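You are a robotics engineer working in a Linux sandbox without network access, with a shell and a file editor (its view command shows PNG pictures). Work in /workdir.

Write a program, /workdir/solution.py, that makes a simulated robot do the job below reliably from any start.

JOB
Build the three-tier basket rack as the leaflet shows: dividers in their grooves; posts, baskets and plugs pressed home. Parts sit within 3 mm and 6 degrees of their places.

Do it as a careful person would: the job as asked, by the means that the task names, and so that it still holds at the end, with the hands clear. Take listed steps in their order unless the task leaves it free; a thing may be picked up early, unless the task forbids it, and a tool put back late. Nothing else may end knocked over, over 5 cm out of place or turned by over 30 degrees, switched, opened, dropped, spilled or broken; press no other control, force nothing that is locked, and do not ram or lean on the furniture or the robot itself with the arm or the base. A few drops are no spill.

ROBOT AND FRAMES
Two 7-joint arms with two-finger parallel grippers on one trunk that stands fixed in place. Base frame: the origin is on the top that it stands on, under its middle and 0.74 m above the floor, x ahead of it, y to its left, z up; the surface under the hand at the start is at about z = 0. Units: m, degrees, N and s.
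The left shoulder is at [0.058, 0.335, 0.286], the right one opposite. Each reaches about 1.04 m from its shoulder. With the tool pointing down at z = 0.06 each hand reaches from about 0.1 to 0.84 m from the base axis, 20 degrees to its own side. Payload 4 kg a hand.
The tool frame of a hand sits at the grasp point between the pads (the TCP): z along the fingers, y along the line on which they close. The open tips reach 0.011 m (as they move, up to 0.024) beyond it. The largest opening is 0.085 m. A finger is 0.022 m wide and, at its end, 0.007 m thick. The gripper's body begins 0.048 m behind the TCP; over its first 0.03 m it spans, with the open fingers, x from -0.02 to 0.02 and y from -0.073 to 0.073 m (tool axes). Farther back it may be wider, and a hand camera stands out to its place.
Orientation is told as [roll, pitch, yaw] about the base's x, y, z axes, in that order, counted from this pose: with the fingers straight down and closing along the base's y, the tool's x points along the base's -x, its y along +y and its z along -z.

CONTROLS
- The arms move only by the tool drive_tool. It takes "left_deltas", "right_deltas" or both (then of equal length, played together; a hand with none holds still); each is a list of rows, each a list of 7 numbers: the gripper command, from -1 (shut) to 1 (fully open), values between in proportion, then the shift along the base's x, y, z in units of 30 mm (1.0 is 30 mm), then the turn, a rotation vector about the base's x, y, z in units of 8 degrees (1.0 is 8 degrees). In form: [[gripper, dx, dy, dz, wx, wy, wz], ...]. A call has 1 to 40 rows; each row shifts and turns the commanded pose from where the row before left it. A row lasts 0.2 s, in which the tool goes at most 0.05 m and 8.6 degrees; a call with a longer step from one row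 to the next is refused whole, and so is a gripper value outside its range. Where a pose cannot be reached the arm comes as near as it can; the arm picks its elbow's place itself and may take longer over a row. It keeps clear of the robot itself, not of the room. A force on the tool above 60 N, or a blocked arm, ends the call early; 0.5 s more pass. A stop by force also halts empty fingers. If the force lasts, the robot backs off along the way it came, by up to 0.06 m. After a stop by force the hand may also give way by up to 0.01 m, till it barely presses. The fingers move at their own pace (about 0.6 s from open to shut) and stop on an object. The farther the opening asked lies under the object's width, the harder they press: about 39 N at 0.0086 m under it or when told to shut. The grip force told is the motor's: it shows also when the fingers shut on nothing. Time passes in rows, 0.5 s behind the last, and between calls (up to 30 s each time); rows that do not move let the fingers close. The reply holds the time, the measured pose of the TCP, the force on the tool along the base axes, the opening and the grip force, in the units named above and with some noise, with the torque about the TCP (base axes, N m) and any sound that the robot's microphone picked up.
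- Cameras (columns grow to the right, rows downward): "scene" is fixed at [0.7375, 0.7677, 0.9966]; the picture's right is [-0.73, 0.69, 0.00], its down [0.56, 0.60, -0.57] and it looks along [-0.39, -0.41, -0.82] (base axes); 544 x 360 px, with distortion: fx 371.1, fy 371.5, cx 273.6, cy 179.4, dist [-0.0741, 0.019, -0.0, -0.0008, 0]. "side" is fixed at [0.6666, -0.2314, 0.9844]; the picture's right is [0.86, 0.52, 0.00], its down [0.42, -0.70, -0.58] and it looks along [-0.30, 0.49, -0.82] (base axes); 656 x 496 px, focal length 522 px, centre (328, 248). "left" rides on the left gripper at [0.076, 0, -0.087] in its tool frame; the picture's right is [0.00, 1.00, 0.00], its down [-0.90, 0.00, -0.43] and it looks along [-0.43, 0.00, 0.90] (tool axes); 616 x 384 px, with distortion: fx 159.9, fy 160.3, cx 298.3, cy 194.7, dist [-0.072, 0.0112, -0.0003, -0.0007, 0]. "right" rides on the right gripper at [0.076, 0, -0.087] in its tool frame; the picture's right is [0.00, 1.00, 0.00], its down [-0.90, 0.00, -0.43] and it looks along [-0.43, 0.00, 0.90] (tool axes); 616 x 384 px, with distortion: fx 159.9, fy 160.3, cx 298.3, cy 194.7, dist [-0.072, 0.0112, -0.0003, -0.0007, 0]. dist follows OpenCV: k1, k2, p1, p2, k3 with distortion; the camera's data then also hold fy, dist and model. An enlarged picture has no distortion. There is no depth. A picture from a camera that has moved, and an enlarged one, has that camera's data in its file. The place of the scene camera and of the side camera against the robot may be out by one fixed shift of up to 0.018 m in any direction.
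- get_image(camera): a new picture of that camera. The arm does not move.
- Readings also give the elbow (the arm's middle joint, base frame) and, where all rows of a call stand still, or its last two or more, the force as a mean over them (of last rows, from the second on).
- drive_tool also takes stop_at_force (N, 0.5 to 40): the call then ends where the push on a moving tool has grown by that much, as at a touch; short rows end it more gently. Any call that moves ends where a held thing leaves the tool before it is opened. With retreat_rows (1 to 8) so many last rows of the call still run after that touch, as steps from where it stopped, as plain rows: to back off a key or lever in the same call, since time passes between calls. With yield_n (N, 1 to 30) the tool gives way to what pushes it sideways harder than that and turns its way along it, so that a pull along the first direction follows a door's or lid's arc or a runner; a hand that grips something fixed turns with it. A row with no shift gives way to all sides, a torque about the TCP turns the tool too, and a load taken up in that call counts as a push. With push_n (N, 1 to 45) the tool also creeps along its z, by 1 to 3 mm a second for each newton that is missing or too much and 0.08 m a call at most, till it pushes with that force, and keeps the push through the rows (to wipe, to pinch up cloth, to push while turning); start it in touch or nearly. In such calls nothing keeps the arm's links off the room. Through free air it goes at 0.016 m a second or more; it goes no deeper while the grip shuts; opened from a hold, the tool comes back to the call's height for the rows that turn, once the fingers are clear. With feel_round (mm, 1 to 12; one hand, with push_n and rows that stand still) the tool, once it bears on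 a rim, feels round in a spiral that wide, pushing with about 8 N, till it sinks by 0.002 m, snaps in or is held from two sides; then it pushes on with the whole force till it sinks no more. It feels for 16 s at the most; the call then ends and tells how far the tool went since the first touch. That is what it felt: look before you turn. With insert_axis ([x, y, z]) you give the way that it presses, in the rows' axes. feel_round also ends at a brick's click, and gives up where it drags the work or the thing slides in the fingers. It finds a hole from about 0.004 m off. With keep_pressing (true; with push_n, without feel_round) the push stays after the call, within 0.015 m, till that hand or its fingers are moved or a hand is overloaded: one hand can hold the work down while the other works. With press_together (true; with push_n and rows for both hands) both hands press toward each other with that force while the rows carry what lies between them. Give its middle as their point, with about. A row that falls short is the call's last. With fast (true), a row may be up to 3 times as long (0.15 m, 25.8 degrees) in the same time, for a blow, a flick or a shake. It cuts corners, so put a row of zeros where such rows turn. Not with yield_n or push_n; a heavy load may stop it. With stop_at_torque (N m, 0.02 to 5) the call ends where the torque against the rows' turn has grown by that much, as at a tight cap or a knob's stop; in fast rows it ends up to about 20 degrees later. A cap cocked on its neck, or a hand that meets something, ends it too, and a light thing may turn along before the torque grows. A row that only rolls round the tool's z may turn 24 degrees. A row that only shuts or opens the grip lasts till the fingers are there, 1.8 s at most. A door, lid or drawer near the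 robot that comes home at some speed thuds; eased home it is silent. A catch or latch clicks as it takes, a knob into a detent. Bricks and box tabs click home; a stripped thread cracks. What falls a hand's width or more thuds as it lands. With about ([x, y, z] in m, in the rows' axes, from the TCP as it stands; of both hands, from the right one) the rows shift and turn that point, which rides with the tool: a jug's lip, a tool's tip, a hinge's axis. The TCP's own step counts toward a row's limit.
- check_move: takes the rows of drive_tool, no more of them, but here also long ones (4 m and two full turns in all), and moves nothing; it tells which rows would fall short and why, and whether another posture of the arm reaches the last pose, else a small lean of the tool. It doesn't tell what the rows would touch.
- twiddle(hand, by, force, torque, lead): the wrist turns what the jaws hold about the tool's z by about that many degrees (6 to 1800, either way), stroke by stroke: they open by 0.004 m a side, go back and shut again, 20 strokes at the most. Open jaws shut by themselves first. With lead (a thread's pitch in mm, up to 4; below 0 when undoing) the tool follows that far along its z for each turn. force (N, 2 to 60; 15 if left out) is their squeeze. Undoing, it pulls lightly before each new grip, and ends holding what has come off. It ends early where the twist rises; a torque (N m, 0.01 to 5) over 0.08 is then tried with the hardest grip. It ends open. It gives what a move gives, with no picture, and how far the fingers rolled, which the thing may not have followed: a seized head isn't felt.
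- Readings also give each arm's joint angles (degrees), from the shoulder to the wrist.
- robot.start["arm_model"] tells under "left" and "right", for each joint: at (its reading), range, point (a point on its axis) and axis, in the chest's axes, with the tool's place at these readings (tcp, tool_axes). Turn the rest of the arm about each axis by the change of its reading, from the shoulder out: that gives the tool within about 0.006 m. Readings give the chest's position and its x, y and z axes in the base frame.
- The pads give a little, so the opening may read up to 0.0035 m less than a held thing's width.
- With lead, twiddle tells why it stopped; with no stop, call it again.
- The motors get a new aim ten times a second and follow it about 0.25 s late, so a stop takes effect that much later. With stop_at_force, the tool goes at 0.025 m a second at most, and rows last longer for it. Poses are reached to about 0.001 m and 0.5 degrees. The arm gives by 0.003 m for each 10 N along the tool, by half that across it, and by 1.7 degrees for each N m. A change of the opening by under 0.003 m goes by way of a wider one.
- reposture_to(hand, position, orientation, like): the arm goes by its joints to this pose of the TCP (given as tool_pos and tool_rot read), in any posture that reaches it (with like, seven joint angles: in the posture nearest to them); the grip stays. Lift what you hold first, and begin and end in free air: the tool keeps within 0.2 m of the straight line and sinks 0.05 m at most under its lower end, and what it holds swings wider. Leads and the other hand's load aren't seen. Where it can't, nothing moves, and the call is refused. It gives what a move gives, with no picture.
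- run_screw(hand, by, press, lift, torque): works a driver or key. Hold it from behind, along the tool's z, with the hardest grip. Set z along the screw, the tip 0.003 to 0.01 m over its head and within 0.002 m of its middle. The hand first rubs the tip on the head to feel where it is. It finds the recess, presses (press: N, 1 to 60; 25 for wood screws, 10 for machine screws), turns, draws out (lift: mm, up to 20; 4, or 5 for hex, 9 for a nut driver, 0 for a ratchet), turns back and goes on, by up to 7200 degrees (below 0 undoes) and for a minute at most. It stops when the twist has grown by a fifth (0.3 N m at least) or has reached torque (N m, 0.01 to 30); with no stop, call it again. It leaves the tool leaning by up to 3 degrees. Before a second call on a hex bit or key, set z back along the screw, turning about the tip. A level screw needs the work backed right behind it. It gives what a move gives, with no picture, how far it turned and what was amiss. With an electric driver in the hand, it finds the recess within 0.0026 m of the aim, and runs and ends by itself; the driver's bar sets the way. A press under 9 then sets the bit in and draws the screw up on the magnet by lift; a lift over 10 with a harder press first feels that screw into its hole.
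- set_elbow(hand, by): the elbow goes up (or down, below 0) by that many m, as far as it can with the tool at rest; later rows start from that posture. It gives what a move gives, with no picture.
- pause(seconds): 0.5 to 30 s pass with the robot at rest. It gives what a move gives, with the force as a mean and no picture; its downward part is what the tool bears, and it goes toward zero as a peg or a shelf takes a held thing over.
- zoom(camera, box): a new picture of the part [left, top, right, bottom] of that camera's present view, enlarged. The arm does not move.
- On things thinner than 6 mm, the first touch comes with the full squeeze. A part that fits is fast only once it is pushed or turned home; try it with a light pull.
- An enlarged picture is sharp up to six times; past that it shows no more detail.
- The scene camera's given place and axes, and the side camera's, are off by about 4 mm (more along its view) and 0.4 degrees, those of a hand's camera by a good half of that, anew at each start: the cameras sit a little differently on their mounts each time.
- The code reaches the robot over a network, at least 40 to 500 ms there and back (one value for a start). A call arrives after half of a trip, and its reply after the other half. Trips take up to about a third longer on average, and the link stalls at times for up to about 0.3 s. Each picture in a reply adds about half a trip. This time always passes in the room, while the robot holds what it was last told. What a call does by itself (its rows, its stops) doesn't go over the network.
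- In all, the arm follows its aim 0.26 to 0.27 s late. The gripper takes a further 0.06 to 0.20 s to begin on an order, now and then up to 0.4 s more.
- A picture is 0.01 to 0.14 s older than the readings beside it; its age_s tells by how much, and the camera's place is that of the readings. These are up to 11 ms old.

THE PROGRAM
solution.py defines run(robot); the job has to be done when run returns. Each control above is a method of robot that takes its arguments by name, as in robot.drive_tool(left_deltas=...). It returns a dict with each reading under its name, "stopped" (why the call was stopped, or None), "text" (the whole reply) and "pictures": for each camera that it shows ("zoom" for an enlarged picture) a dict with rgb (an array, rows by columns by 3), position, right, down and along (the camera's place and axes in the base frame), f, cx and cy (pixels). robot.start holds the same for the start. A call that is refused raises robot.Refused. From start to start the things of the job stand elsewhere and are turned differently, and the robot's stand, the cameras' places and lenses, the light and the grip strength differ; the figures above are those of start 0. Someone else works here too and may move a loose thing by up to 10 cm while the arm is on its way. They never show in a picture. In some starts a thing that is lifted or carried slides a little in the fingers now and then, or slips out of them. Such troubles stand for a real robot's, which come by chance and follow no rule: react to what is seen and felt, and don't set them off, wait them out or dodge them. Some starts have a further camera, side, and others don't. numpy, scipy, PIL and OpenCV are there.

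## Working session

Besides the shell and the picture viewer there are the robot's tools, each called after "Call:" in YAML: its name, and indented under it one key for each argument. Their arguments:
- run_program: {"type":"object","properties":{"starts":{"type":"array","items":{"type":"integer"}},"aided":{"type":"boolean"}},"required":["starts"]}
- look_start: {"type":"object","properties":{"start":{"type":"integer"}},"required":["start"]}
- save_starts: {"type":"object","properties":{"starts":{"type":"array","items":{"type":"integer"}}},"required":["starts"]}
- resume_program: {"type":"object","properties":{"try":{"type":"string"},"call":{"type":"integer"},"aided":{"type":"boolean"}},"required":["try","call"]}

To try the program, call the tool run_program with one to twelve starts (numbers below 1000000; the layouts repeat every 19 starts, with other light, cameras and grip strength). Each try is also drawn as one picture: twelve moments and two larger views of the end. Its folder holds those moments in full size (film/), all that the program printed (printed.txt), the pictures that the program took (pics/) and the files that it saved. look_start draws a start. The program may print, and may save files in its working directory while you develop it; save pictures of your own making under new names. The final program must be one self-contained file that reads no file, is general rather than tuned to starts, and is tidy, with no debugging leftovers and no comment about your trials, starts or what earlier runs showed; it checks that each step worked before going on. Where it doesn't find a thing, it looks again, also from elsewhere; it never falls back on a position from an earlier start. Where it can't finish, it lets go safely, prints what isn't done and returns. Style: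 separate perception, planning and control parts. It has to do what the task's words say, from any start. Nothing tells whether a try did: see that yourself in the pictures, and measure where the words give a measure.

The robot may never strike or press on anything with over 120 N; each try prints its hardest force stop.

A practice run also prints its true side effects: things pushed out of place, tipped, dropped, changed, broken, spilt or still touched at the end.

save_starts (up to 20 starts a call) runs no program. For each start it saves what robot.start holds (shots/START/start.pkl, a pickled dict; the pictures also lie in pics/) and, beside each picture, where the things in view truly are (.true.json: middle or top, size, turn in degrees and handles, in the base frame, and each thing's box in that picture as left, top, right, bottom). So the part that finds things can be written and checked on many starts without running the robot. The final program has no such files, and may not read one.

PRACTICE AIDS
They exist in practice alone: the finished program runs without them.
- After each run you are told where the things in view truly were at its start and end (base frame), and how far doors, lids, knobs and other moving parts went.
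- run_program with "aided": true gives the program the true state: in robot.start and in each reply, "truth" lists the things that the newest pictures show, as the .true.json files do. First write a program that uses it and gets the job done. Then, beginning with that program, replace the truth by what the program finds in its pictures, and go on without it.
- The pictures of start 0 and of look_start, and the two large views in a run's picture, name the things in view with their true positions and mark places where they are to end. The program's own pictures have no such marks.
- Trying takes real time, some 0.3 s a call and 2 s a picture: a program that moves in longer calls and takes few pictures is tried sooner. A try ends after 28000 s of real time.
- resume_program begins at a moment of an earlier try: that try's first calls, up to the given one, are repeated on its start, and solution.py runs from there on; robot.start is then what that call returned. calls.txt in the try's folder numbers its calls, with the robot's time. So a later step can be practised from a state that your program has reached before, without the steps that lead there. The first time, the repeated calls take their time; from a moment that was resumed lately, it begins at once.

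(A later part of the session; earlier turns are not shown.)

Call:
run_program:
  starts: [0,1,2,3,4,8,9,12,14,16,17,18]
  aided: true

```text
start 0: the program ran to its end; ended at 659 s after 274 calls; force stops 0; side effects: none; picture: runs/017_start0/film.png
truly, at the start (base frame, m): grey divider middle [0.385, 0.55, 0.037], turned 90.0 degrees; grey divider middle [0.385, 0.595, 0.037], turned 90.0 degrees; grey divider middle [0.385, 0.64, 0.037], turned 90.0 degrees; grey divider middle [0.385, 0.685, 0.037], turned 90.0 degrees; pink basket middle [0.192, -0.032, 0.036], turned 68.0 degrees; yellow basket middle [0.218, 0.605, 0.036], turned 90.0 degrees; short post middle [0.415, -0.105, 0.067], turned 90.0 degrees; short post middle [0.415, -0.059, 0.067], turned 90.0 degrees; short post middle [0.415, -0.013, 0.067], turned 90.0 degrees; short post middle [0.415, 0.033, 0.067], turned 90.0 degrees; short post middle [0.35, -0.105, 0.067], turned 90.0 degrees; short post middle [0.35, -0.059, 0.067], turned 90.0 degrees; short post middle [0.35, -0.013, 0.067], turned 90.0 degrees; short post middle [0.35, 0.033, 0.067], turned 90.0 degrees; domed plug middle [0.343, 0.125, 0.024], turned -44.0 degrees; domed plug middle [0.484, 0.213, 0.012], turned 135.0 degrees
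truly, at the end (base frame, m): grey divider middle [0.385, 0.55, 0.037], turned 90.0 degrees; grey divider middle [0.385, 0.595, 0.037], turned 90.0 degrees; grey divider middle [0.385, 0.64, 0.037], turned 90.0 degrees; grey divider middle [0.385, 0.685, 0.037], turned 90.0 degrees; pink basket middle [0.219, 0.3, 0.153], turned 90.0 degrees; yellow basket middle [0.219, 0.3, 0.258], turned -90.0 degrees; short post middle [0.154, 0.411, 0.218], turned 150.0 degrees; short post middle [0.286, 0.41, 0.218], turned 105.0 degrees; short post middle [0.153, 0.191, 0.218], turned 30.0 degrees; short post middle [0.285, 0.19, 0.218], turned 75.0 degrees; short post middle [0.154, 0.41, 0.113], turned 90.0 degrees; short post middle [0.286, 0.41, 0.113], turned -166.0 degrees; short post middle [0.285, 0.19, 0.113], turned 135.0 degrees; short post middle [0.153, 0.191, 0.113], turned 30.0 degrees; domed plug middle [0.343, 0.125, 0.024], turned -44.0 degrees; domed plug middle [0.484, 0.213, 0.012], turned 135.0 degrees
The rack is built.

start 1: the program ran to its end; ended at 667 s after 303 calls; force stops 0; side effects: none; picture: runs/017_start1/film.png
truly, at the start (base frame, m): grey divider middle [0.385, 0.55, 0.037], turned 90.0 degrees; grey divider middle [0.385, 0.595, 0.037], turned 90.0 degrees; grey divider middle [0.385, 0.64, 0.037], turned 90.0 degrees; grey divider middle [0.385, 0.685, 0.037], turned 90.0 degrees; pink basket middle [0.14, 0.013, 0.036], turned -89.0 degrees; yellow basket middle [0.219, 0.633, 0.036], turned -89.0 degrees; short post middle [0.415, -0.105, 0.067], turned 90.0 degrees; short post middle [0.415, -0.059, 0.067], turned 90.0 degrees; short post middle [0.415, -0.013, 0.067], turned 90.0 degrees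; short post middle [0.415, 0.033, 0.067], turned 90.0 degrees; short post middle [0.35, -0.105, 0.067], turned 90.0 degrees; short post middle [0.35, -0.059, 0.067], turned 90.0 degrees; short post middle [0.35, -0.013, 0.067], turned 90.0 degrees; short post middle [0.35, 0.033, 0.067], turned 90.0 degrees; domed plug middle [0.35, -0.189, 0.012], turned 175.0 degrees; domed plug middle [0.417, 0.482, 0.024], turned -130.0 degrees
truly, at the end (base frame, m): grey divider middle [0.385, 0.55, 0.037], turned 90.0 degrees; grey divider middle [0.385, 0.595, 0.037], turned 90.0 degrees; grey divider middle [0.385, 0.64, 0.037], turned 90.0 degrees; grey divider middle [0.385, 0.685, 0.037], turned 90.0 degrees; pink basket middle [0.218, 0.299, 0.153], turned -90.0 degrees; yellow basket middle [0.218, 0.299, 0.258], turned 90.0 degrees; short post middle [0.152, 0.409, 0.218], turned 160.0 degrees; short post middle [0.284, 0.409, 0.218], turned 90.0 degrees; short post middle [0.152, 0.189, 0.218], turned 124.0 degrees; short post middle [0.284, 0.189, 0.218], turned 75.0 degrees; short post middle [0.152, 0.409, 0.113], turned 89.0 degrees; short post middle [0.152, 0.189, 0.113], turned 134.0 degrees; short post middle [0.284, 0.409, 0.113], turned -165.0 degrees; short post middle [0.284, 0.189, 0.113], turned 119.0 degrees; domed plug middle [0.35, -0.189, 0.012], turned 175.0 degrees; domed plug middle [0.417, 0.482, 0.024], turned -130.0 degrees
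The rack is built.

start 2: the program ran to its end; ended at 753 s after 302 calls; force stops 0; side effects: none; picture: runs/017_start2/film.png
truly, at the start (base frame, m): grey divider middle [0.385, 0.55, 0.037], turned 90.0 degrees; grey divider middle [0.385, 0.595, 0.037], turned 90.0 degrees; grey divider middle [0.385, 0.64, 0.037], turned 90.0 degrees; grey divider middle [0.385, 0.685, 0.037], turned 90.0 degrees; pink basket middle [0.181, -0.038, 0.036], turned -108.0 degrees; yellow basket middle [0.218, 0.605, 0.036], turned 90.0 degrees; short post middle [0.415, -0.105, 0.067], turned 90.0 degrees; short post middle [0.415, -0.059, 0.067], turned 90.0 degrees; short post middle [0.415, -0.013, 0.067], turned 90.0 degrees; short post middle [0.415, 0.033, 0.067], turned 90.0 degrees; short post middle [0.35, -0.105, 0.067], turned 90.0 degrees; short post middle [0.35, -0.059, 0.067], turned 90.0 degrees; short post middle [0.35, -0.013, 0.067], turned 90.0 degrees; short post middle [0.35, 0.033, 0.067], turned 90.0 degrees; domed plug middle [0.323, 0.308, 0.024], turned 180.0 degrees; domed plug middle [0.251, 0.13, 0.024], turned 95.0 degrees
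truly, at the end (base frame, m): grey divider middle [0.385, 0.55, 0.037], turned 90.0 degrees; grey divider middle [0.385, 0.595, 0.037], turned 90.0 degrees; grey divider middle [0.385, 0.64, 0.037], turned 90.0 degrees; grey divider middle [0.385, 0.685, 0.037], turned 90.0 degrees; pink basket middle [0.219, 0.301, 0.153], turned -90.0 degrees; yellow basket middle [0.219, 0.301, 0.258], turned -90.0 degrees; short post middle [0.153, 0.411, 0.218], turned 165.0 degrees; short post middle [0.285, 0.411, 0.218], turned 90.0 degrees; short post middle [0.153, 0.191, 0.218], turned 150.0 degrees; short post middle [0.285, 0.19, 0.218], turned 90.0 degrees; short post middle [0.153, 0.191, 0.113], turned 92.0 degrees; short post middle [0.285, 0.41, 0.113], turned -165.0 degrees; short post middle [0.285, 0.19, 0.113], turned 136.0 degrees; short post middle [0.153, 0.411, 0.113], turned 61.0 degrees; domed plug middle [0.323, 0.308, 0.024], turned 180.0 degrees; domed plug middle [0.251, 0.13, 0.024], turned 95.0 degrees
The rack is built.

start 3: the program ran to its end; ended at 1009 s after 531 calls; force stops 0; side effects: none; picture: runs/017_start3/film.png
truly, at the start (base frame, m): grey divider middle [0.385, 0.55, 0.037], turned 90.0 degrees; grey divider middle [0.385, 0.595, 0.037], turned 90.0 degrees; grey divider middle [0.385, 0.64, 0.037], turned 90.0 degrees; grey divider middle [0.385, 0.685, 0.037], turned 90.0 degrees; pink basket middle [0.218, -0.005, 0.036], turned 90.0 degrees; yellow basket middle [0.218, 0.605, 0.036], turned 90.0 degrees; short post middle [0.415, -0.105, 0.067], turned 90.0 degrees; short post middle [0.415, -0.059, 0.067], turned 90.0 degrees; short post middle [0.415, -0.013, 0.067], turned 90.0 degrees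; short post middle [0.415, 0.033, 0.067], turned 90.0 degrees; short post middle [0.35, -0.105, 0.067], turned 90.0 degrees; short post middle [0.35, -0.059, 0.067], turned 90.0 degrees; short post middle [0.35, -0.013, 0.067], turned 90.0 degrees; short post middle [0.35, 0.033, 0.067], turned 90.0 degrees; domed plug middle [0.411, 0.44, 0.024], turned -37.0 degrees; domed plug middle [0.459, 0.082, 0.024], turned 163.0 degrees
truly, at the end (base frame, m): grey divider middle [0.385, 0.55, 0.037], turned 90.0 degrees; grey divider middle [0.385, 0.595, 0.037], turned 90.0 degrees; grey divider middle [0.385, 0.64, 0.037], turned 90.0 degrees; grey divider middle [0.385, 0.685, 0.037], turned 90.0 degrees; pink basket middle [0.219, 0.3, 0.153], turned 90.0 degrees; yellow basket middle [0.219, 0.3, 0.258], turned -90.0 degrees; short post middle [0.154, 0.41, 0.218], turned 166.0 degrees; short post middle [0.285, 0.41, 0.218], turned 85.0 degrees; short post middle [0.154, 0.19, 0.218], turned 30.0 degrees; short post middle [0.286, 0.19, 0.218], turned 71.0 degrees; short post middle [0.154, 0.41, 0.113], turned 90.0 degrees; short post middle [0.153, 0.19, 0.113], turned 135.0 degrees; short post middle [0.285, 0.19, 0.113], turned 135.0 degrees; short post middle [0.286, 0.41, 0.113], turned 135.0 degrees; domed plug middle [0.411, 0.44, 0.024], turned -37.0 degrees; domed plug middle [0.459, 0.082, 0.024], turned 163.0 degrees
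yellow basket on the pink basket: the yellow basket did not go in
yellow basket on the pink basket: the yellow basket did not go in
yellow basket on the pink basket: the yellow basket did not go in
yellow basket on the pink basket: the yellow basket was put down
yellow basket on the pink basket: the yellow basket did not go in
yellow basket on the pink basket: the yellow basket did not go in
yellow basket on the pink basket: the yellow basket did not go in
yellow basket on the pink basket: the yellow basket was put down
The rack is built.

start 4: the program ran to its end; ended at 1070 s after 410 calls; force stops 0; side effects: none; picture: runs/017_start4/film.png
truly, at the start (base frame, m): grey divider middle [0.385, 0.55, 0.037], turned 90.0 degrees; grey divider middle [0.385, 0.595, 0.037], turned 90.0 degrees; grey divider middle [0.385, 0.64, 0.037], turned 90.0 degrees; grey divider middle [0.385, 0.685, 0.037], turned 90.0 degrees; pink basket middle [0.218, -0.12, 0.036], turned 107.0 degrees; yellow basket middle [0.218, 0.605, 0.036], turned 90.0 degrees; short post middle [0.415, -0.105, 0.067], turned 90.0 degrees; short post middle [0.415, -0.059, 0.067], turned 90.0 degrees; short post middle [0.415, -0.013, 0.067], turned 90.0 degrees; short post middle [0.415, 0.033, 0.067], turned 90.0 degrees; short post middle [0.35, -0.105, 0.067], turned 90.0 degrees; short post middle [0.35, -0.059, 0.067], turned 90.0 degrees; short post middle [0.35, -0.013, 0.067], turned 90.0 degrees; short post middle [0.35, 0.033, 0.067], turned 90.0 degrees; domed plug middle [0.349, 0.227, 0.024], turned 164.0 degrees; domed plug middle [0.397, 0.314, 0.024], turned -44.0 degrees
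truly, at the end (base frame, m): grey divider middle [0.385, 0.55, 0.037], turned 90.0 degrees; grey divider middle [0.385, 0.595, 0.037], turned 90.0 degrees; grey divider middle [0.385, 0.64, 0.037], turned 90.0 degrees; grey divider middle [0.385, 0.685, 0.037], turned 90.0 degrees; pink basket middle [0.218, 0.3, 0.153], turned 90.0 degrees; yellow basket middle [0.218, 0.3, 0.258], turned -90.0 degrees; short post middle [0.152, 0.41, 0.113], turned 54.0 degrees; short post middle [0.152, 0.41, 0.218], turned 90.0 degrees; short post middle [0.284, 0.41, 0.218], turned 91.0 degrees; short post middle [0.152, 0.19, 0.218], turned 30.0 degrees; short post middle [0.283, 0.19, 0.113], turned 143.0 degrees; short post middle [0.284, 0.41, 0.113], turned -171.0 degrees; short post middle [0.152, 0.19, 0.113], turned 134.0 degrees; short post middle [0.284, 0.19, 0.218], turned 74.0 degrees; domed plug middle [0.284, 0.19, 0.283], turned 104.0 degrees; domed plug middle [0.283, 0.41, 0.283], turned 31.0 degrees
plug on the yellow basket: the plug is not where it was seen
plug on the yellow basket: the plug was missed: the fingers met something
plug on the yellow basket: the plug was missed: the fingers met something
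plug on the yellow basket: the plug was missed: the fingers met something
The rack is built.

start 8: the program ran to its end; ended at 598 s after 274 calls; force stops 0; side effects: none; picture: runs/017_start8/film.png
truly, at the start (base frame, m): grey divider middle [0.385, 0.55, 0.037], turned 90.0 degrees; grey divider middle [0.385, 0.595, 0.037], turned 90.0 degrees; grey divider middle [0.385, 0.64, 0.037], turned 90.0 degrees; grey divider middle [0.385, 0.685, 0.037], turned 90.0 degrees; pink basket middle [0.194, -0.067, 0.036], turned 1.0 degrees; yellow basket middle [0.218, 0.605, 0.036], turned 90.0 degrees; short post middle [0.415, -0.105, 0.067], turned 90.0 degrees; short post middle [0.415, -0.059, 0.067], turned 90.0 degrees; short post middle [0.415, -0.013, 0.067], turned 90.0 degrees; short post middle [0.415, 0.033, 0.067], turned 90.0 degrees; short post middle [0.35, -0.105, 0.067], turned 90.0 degrees; short post middle [0.35, -0.059, 0.067], turned 90.0 degrees; short post middle [0.35, -0.013, 0.067], turned 90.0 degrees; short post middle [0.35, 0.033, 0.067], turned 90.0 degrees; domed plug middle [0.443, 0.281, 0.024], turned 179.0 degrees; domed plug middle [0.426, 0.125, 0.024], turned -149.0 degrees
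truly, at the end (base frame, m): grey divider middle [0.385, 0.55, 0.037], turned 90.0 degrees; grey divider middle [0.385, 0.595, 0.037], turned 90.0 degrees; grey divider middle [0.385, 0.64, 0.037], turned 90.0 degrees; grey divider middle [0.385, 0.685, 0.037], turned 90.0 degrees; pink basket middle [0.218, 0.299, 0.153], turned -91.0 degrees; yellow basket middle [0.218, 0.299, 0.258], turned -91.0 degrees; short post middle [0.153, 0.41, 0.218], turned 150.0 degrees; short post middle [0.285, 0.408, 0.218], turned 104.0 degrees; short post middle [0.151, 0.19, 0.218], turned 151.0 degrees; short post middle [0.283, 0.188, 0.218], turned 104.0 degrees; short post middle [0.151, 0.19, 0.113], turned 87.0 degrees; short post middle [0.283, 0.189, 0.113], turned 153.0 degrees; short post middle [0.285, 0.409, 0.113], turned 93.0 degrees; short post middle [0.153, 0.41, 0.113], turned 60.0 degrees; domed plug middle [0.443, 0.281, 0.024], turned 179.0 degrees; domed plug middle [0.426, 0.125, 0.024], turned -149.0 degrees
The rack is built.

start 9: the program ran to its end; ended at 851 s after 315 calls; force stops 0; side effects: none; picture: runs/017_start9/film.png
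truly, at the start (base frame, m): grey divider middle [0.385, 0.55, 0.037], turned 90.0 degrees; grey divider middle [0.385, 0.595, 0.037], turned 90.0 degrees; grey divider middle [0.385, 0.64, 0.037], turned 90.0 degrees; grey divider middle [0.385, 0.685, 0.037], turned 90.0 degrees; pink basket middle [0.229, -0.046, 0.036], turned 95.0 degrees; yellow basket middle [0.218, 0.605, 0.036], turned 90.0 degrees; short post middle [0.415, -0.105, 0.067], turned 90.0 degrees; short post middle [0.415, -0.059, 0.067], turned 90.0 degrees; short post middle [0.415, -0.013, 0.067], turned 90.0 degrees; short post middle [0.415, 0.033, 0.067], turned 90.0 degrees; short post middle [0.35, -0.105, 0.067], turned 90.0 degrees; short post middle [0.35, -0.059, 0.067], turned 90.0 degrees; short post middle [0.35, -0.013, 0.067], turned 90.0 degrees; short post middle [0.35, 0.033, 0.067], turned 90.0 degrees; domed plug middle [0.49, 0.437, 0.012], turned -103.0 degrees; domed plug middle [0.368, 0.35, 0.024], turned -33.0 degrees
truly, at the end (base frame, m): grey divider middle [0.385, 0.55, 0.037], turned 90.0 degrees; grey divider middle [0.385, 0.595, 0.037], turned 90.0 degrees; grey divider middle [0.385, 0.64, 0.037], turned 90.0 degrees; grey divider middle [0.385, 0.685, 0.037], turned 90.0 degrees; pink basket middle [0.218, 0.299, 0.153], turned -90.0 degrees; yellow basket middle [0.218, 0.299, 0.258], turned -90.0 degrees; short post middle [0.152, 0.409, 0.218], turned 143.0 degrees; short post middle [0.284, 0.409, 0.218], turned 93.0 degrees; short post middle [0.152, 0.189, 0.218], turned 66.0 degrees; short post middle [0.284, 0.189, 0.218], turned 126.0 degrees; short post middle [0.152, 0.189, 0.113], turned 89.0 degrees; short post middle [0.284, 0.189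, 0.113], turned 150.0 degrees; short post middle [0.284, 0.409, 0.113], turned 149.0 degrees; short post middle [0.152, 0.409, 0.113], turned 60.0 degrees; domed plug middle [0.49, 0.437, 0.012], turned -103.0 degrees; domed plug middle [0.368, 0.35, 0.024], turned -33.0 degrees
post on the blue basket: the post is not where it was seen
The rack is built.

start 12: the program ran to its end; ended at 756 s after 293 calls; force stops 0; side effects: none; picture: runs/017_start12/film.png
truly, at the start (base frame, m): grey divider middle [0.435, 0.55, 0.037], turned 90.0 degrees; grey divider middle [0.435, 0.595, 0.037], turned 90.0 degrees; grey divider middle [0.435, 0.64, 0.037], turned 90.0 degrees; grey divider middle [0.435, 0.685, 0.037], turned 90.0 degrees; pink basket middle [0.205, 0.009, 0.036], turned -78.0 degrees; yellow basket middle [0.268, 0.605, 0.036], turned 90.0 degrees; short post middle [0.465, -0.105, 0.067], turned 90.0 degrees; short post middle [0.465, -0.059, 0.067], turned 90.0 degrees; short post middle [0.465, -0.013, 0.067], turned 90.0 degrees; short post middle [0.465, 0.033, 0.067], turned 90.0 degrees; short post middle [0.4, -0.105, 0.067], turned 90.0 degrees; short post middle [0.4, -0.059, 0.067], turned 90.0 degrees; short post middle [0.4, -0.013, 0.067], turned 90.0 degrees; short post middle [0.4, 0.033, 0.067], turned 90.0 degrees; domed plug middle [0.418, 0.127, 0.024], turned 135.0 degrees; domed plug middle [0.422, -0.141, 0.024], turned 4.0 degrees
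truly, at the end (base frame, m): grey divider middle [0.435, 0.55, 0.037], turned 90.0 degrees; grey divider middle [0.435, 0.595, 0.037], turned 90.0 degrees; grey divider middle [0.435, 0.64, 0.037], turned 90.0 degrees; grey divider middle [0.435, 0.685, 0.037], turned 90.0 degrees; pink basket middle [0.268, 0.299, 0.153], turned -90.0 degrees; yellow basket middle [0.268, 0.299, 0.258], turned -90.0 degrees; short post middle [0.202, 0.409, 0.218], turned -150.0 degrees; short post middle [0.334, 0.409, 0.218], turned 135.0 degrees; short post middle [0.202, 0.189, 0.218], turned 119.0 degrees; short post middle [0.334, 0.189, 0.218], turned 133.0 degrees; short post middle [0.202, 0.409, 0.113], turned 103.0 degrees; short post middle [0.202, 0.189, 0.113], turned 149.0 degrees; short post middle [0.334, 0.189, 0.113], turned 133.0 degrees; short post middle [0.334, 0.409, 0.113], turned 88.0 degrees; domed plug middle [0.418, 0.127, 0.024], turned 135.0 degrees; domed plug middle [0.422, -0.141, 0.024], turned 4.0 degrees
post on the blue basket: the post did not go in
post on the pink basket: the post did not go in
The rack is built.

start 14: the program ran to its end; ended at 662 s after 282 calls; force stops 0; side effects: none; picture: runs/017_start14/film.png
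truly, at the start (base frame, m): grey divider middle [0.385, 0.55, 0.037], turned 90.0 degrees; grey divider middle [0.385, 0.595, 0.037], turned 90.0 degrees; grey divider middle [0.385, 0.64, 0.037], turned 90.0 degrees; grey divider middle [0.385, 0.685, 0.037], turned 90.0 degrees; pink basket middle [0.193, -0.024, 0.036], turned -123.0 degrees; yellow basket middle [0.218, 0.605, 0.036], turned 90.0 degrees; short post middle [0.415, -0.105, 0.067], turned 90.0 degrees; short post middle [0.415, -0.059, 0.067], turned 90.0 degrees; short post middle [0.415, -0.013, 0.067], turned 90.0 degrees; short post middle [0.415, 0.033, 0.067], turned 90.0 degrees; short post middle [0.35, -0.105, 0.067], turned 90.0 degrees; short post middle [0.35, -0.059, 0.067], turned 90.0 degrees; short post middle [0.35, -0.013, 0.067], turned 90.0 degrees; short post middle [0.35, 0.033, 0.067], turned 90.0 degrees; domed plug middle [0.344, 0.212, 0.024], turned -117.0 degrees; domed plug middle [0.395, -0.162, 0.012], turned -4.0 degrees
truly, at the end (base frame, m): grey divider middle [0.385, 0.55, 0.037], turned 90.0 degrees; grey divider middle [0.385, 0.595, 0.037], turned 90.0 degrees; grey divider middle [0.385, 0.64, 0.037], turned 90.0 degrees; grey divider middle [0.385, 0.685, 0.037], turned 90.0 degrees; pink basket middle [0.218, 0.299, 0.153], turned -90.0 degrees; yellow basket middle [0.218, 0.299, 0.258], turned -90.0 degrees; short post middle [0.152, 0.409, 0.218], turned 165.0 degrees; short post middle [0.284, 0.409, 0.218], turned 90.0 degrees; short post middle [0.152, 0.189, 0.218], turned 150.0 degrees; short post middle [0.284, 0.189, 0.218], turned 75.0 degrees; short post middle [0.153, 0.41, 0.113], turned 104.0 degrees; short post middle [0.152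, 0.19, 0.113], turned 137.0 degrees; short post middle [0.284, 0.189, 0.113], turned 135.0 degrees; short post middle [0.285, 0.409, 0.113], turned 91.0 degrees; domed plug middle [0.344, 0.212, 0.024], turned -117.0 degrees; domed plug middle [0.395, -0.162, 0.012], turned -4.0 degrees
post on the blue basket: the post slipped from the fingers
post on the blue basket: the post did not go in
post on the pink basket: the post did not go in
The rack is built.

start 16: the program ran to its end; ended at 2081 s after 636 calls; force stops 0; side effects: none; picture: runs/017_start16/film.png
truly, at the start (base frame, m): grey divider middle [0.385, 0.55, 0.037], turned 90.0 degrees; grey divider middle [0.385, 0.595, 0.037], turned 90.0 degrees; grey divider middle [0.385, 0.64, 0.037], turned 90.0 degrees; grey divider middle [0.385, 0.685, 0.037], turned 90.0 degrees; pink basket middle [0.163, -0.082, 0.036], turned -91.0 degrees; yellow basket middle [0.218, 0.605, 0.036], turned 90.0 degrees; short post middle [0.415, -0.105, 0.067], turned 90.0 degrees; short post middle [0.415, -0.059, 0.067], turned 90.0 degrees; short post middle [0.415, -0.013, 0.067], turned 90.0 degrees; short post middle [0.415, 0.033, 0.067], turned 90.0 degrees; short post middle [0.35, -0.105, 0.067], turned 90.0 degrees; short post middle [0.35, -0.059, 0.067], turned 90.0 degrees; short post middle [0.35, -0.013, 0.067], turned 90.0 degrees; short post middle [0.35, 0.033, 0.067], turned 90.0 degrees; domed plug middle [0.436, 0.188, 0.024], turned -82.0 degrees; domed plug middle [0.384, 0.376, 0.024], turned 102.0 degrees
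truly, at the end (base frame, m): grey divider middle [0.385, 0.55, 0.037], turned 90.0 degrees; grey divider middle [0.385, 0.595, 0.037], turned 90.0 degrees; grey divider middle [0.385, 0.64, 0.037], turned 90.0 degrees; grey divider middle [0.385, 0.685, 0.037], turned 90.0 degrees; pink basket middle [0.237, -0.026, 0.036], turned 89.0 degrees; yellow basket middle [0.218, 0.605, 0.036], turned 90.0 degrees; short post middle [0.415, -0.105, 0.067], turned 90.0 degrees; short post middle [0.415, -0.059, 0.067], turned 90.0 degrees; short post middle [0.415, -0.013, 0.067], turned 90.0 degrees; short post middle [0.415, 0.033, 0.067], turned 90.0 degrees; short post middle [0.285, 0.408, 0.113], turned 97.0 degrees; short post middle [0.292, 0.186, 0.119], turned 147.0 degrees; short post middle [0.154, 0.187, 0.113], turned 135.0 degrees; short post middle [0.154, 0.41, 0.113], turned 89.0 degrees; domed plug middle [0.436, 0.188, 0.024], turned -82.0 degrees; domed plug middle [0.384, 0.376, 0.024], turned 102.0 degrees
pink basket on the blue basket: the pink basket is not where it was seen
pink basket on the blue basket: a pose is out of the right arm's reach
pink basket on the blue basket: the pink basket cannot be brought to its place by the right hand
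pink basket on the blue basket: a part under it is no longer home
post on the blue basket: the post is not home
post on the blue basket: the post is not home
post on the blue basket: the post does not come free
post on the blue basket: the post does not come free
post on the blue basket: the post does not come free
Stopped: time cap.
Not done: the post on the blue basket.
Not done: the post on the blue basket.
Not done: the pink basket on the blue basket.
Not done: the post on the pink basket.
Not done: the post on the pink basket.
Not done: the post on the pink basket.
Not done: the post on the pink basket.
Not done: the yellow basket on the pink basket.

start 17: the program ran to its end; ended at 620 s after 247 calls; force stops 0; side effects: none; picture: runs/017_start17/film.png
truly, at the start (base frame, m): grey divider middle [0.385, 0.55, 0.037], turned 90.0 degrees; grey divider middle [0.385, 0.595, 0.037], turned 90.0 degrees; grey divider middle [0.385, 0.64, 0.037], turned 90.0 degrees; grey divider middle [0.385, 0.685, 0.037], turned 90.0 degrees; pink basket middle [0.214, -0.048, 0.036], turned -109.0 degrees; yellow basket middle [0.218, 0.605, 0.036], turned 90.0 degrees; short post middle [0.415, -0.105, 0.067], turned 90.0 degrees; short post middle [0.415, -0.059, 0.067], turned 90.0 degrees; short post middle [0.415, -0.013, 0.067], turned 90.0 degrees; short post middle [0.415, 0.033, 0.067], turned 90.0 degrees; short post middle [0.35, -0.105, 0.067], turned 90.0 degrees; short post middle [0.35, -0.059, 0.067], turned 90.0 degrees; short post middle [0.35, -0.013, 0.067], turned 90.0 degrees; short post middle [0.35, 0.033, 0.067], turned 90.0 degrees; domed plug middle [0.424, 0.388, 0.024], turned -171.0 degrees; domed plug middle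 [0.487, 0.163, 0.012], turned 151.0 degrees
truly, at the end (base frame, m): grey divider middle [0.385, 0.55, 0.037], turned 90.0 degrees; grey divider middle [0.385, 0.595, 0.037], turned 90.0 degrees; grey divider middle [0.385, 0.64, 0.037], turned 90.0 degrees; grey divider middle [0.385, 0.685, 0.037], turned 90.0 degrees; pink basket middle [0.219, 0.3, 0.153], turned -90.0 degrees; yellow basket middle [0.219, 0.3, 0.258], turned -89.0 degrees; short post middle [0.153, 0.41, 0.218], turned 149.0 degrees; short post middle [0.285, 0.411, 0.218], turned 104.0 degrees; short post middle [0.154, 0.19, 0.218], turned 149.0 degrees; short post middle [0.286, 0.191, 0.218], turned 90.0 degrees; short post middle [0.285, 0.41, 0.113], turned 90.0 degrees; short post middle [0.285, 0.19, 0.113], turned 150.0 degrees; short post middle [0.153, 0.19, 0.113], turned 30.0 degrees; short post middle [0.153, 0.41, 0.113], turned 60.0 degrees; domed plug middle [0.424, 0.388, 0.024], turned -171.0 degrees; domed plug middle [0.487, 0.163, 0.012], turned 151.0 degrees
The rack is built.

start 18: the program ran to its end; ended at 592 s after 252 calls; force stops 0; side effects: none; picture: runs/017_start18/film.png
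truly, at the start (base frame, m): grey divider middle [0.385, 0.55, 0.037], turned 90.0 degrees; grey divider middle [0.385, 0.595, 0.037], turned 90.0 degrees; grey divider middle [0.385, 0.64, 0.037], turned 90.0 degrees; grey divider middle [0.385, 0.685, 0.037], turned 90.0 degrees; pink basket middle [0.2, 0.021, 0.036], turned -108.0 degrees; yellow basket middle [0.218, 0.605, 0.036], turned 90.0 degrees; short post middle [0.415, -0.105, 0.067], turned 90.0 degrees; short post middle [0.415, -0.059, 0.067], turned 90.0 degrees; short post middle [0.415, -0.013, 0.067], turned 90.0 degrees; short post middle [0.415, 0.033, 0.067], turned 90.0 degrees; short post middle [0.35, -0.105, 0.067], turned 90.0 degrees; short post middle [0.35, -0.059, 0.067], turned 90.0 degrees; short post middle [0.35, -0.013, 0.067], turned 90.0 degrees; short post middle [0.35, 0.033, 0.067], turned 90.0 degrees; domed plug middle [0.34, 0.382, 0.024], turned -50.0 degrees; domed plug middle [0.485, 0.18, 0.012], turned -21.0 degrees
truly, at the end (base frame, m): grey divider middle [0.385, 0.55, 0.037], turned 90.0 degrees; grey divider middle [0.385, 0.595, 0.037], turned 90.0 degrees; grey divider middle [0.385, 0.64, 0.037], turned 90.0 degrees; grey divider middle [0.385, 0.685, 0.037], turned 90.0 degrees; pink basket middle [0.218, 0.3, 0.153], turned 90.0 degrees; yellow basket middle [0.218, 0.3, 0.258], turned -90.0 degrees; short post middle [0.152, 0.41, 0.218], turned 150.0 degrees; short post middle [0.284, 0.41, 0.218], turned 105.0 degrees; short post middle [0.151, 0.19, 0.218], turned 150.0 degrees; short post middle [0.283, 0.19, 0.218], turned 90.0 degrees; short post middle [0.152, 0.41, 0.113], turned 150.0 degrees; short post middle [0.284, 0.41, 0.113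], turned 89.0 degrees; short post middle [0.151, 0.19, 0.113], turned 60.0 degrees; short post middle [0.283, 0.19, 0.113], turned 119.0 degrees; domed plug middle [0.34, 0.382, 0.024], turned -50.0 degrees; domed plug middle [0.485, 0.18, 0.012], turned -21.0 degrees
pink basket on the blue basket: the pink basket is not where it was seen
The rack is built.
```

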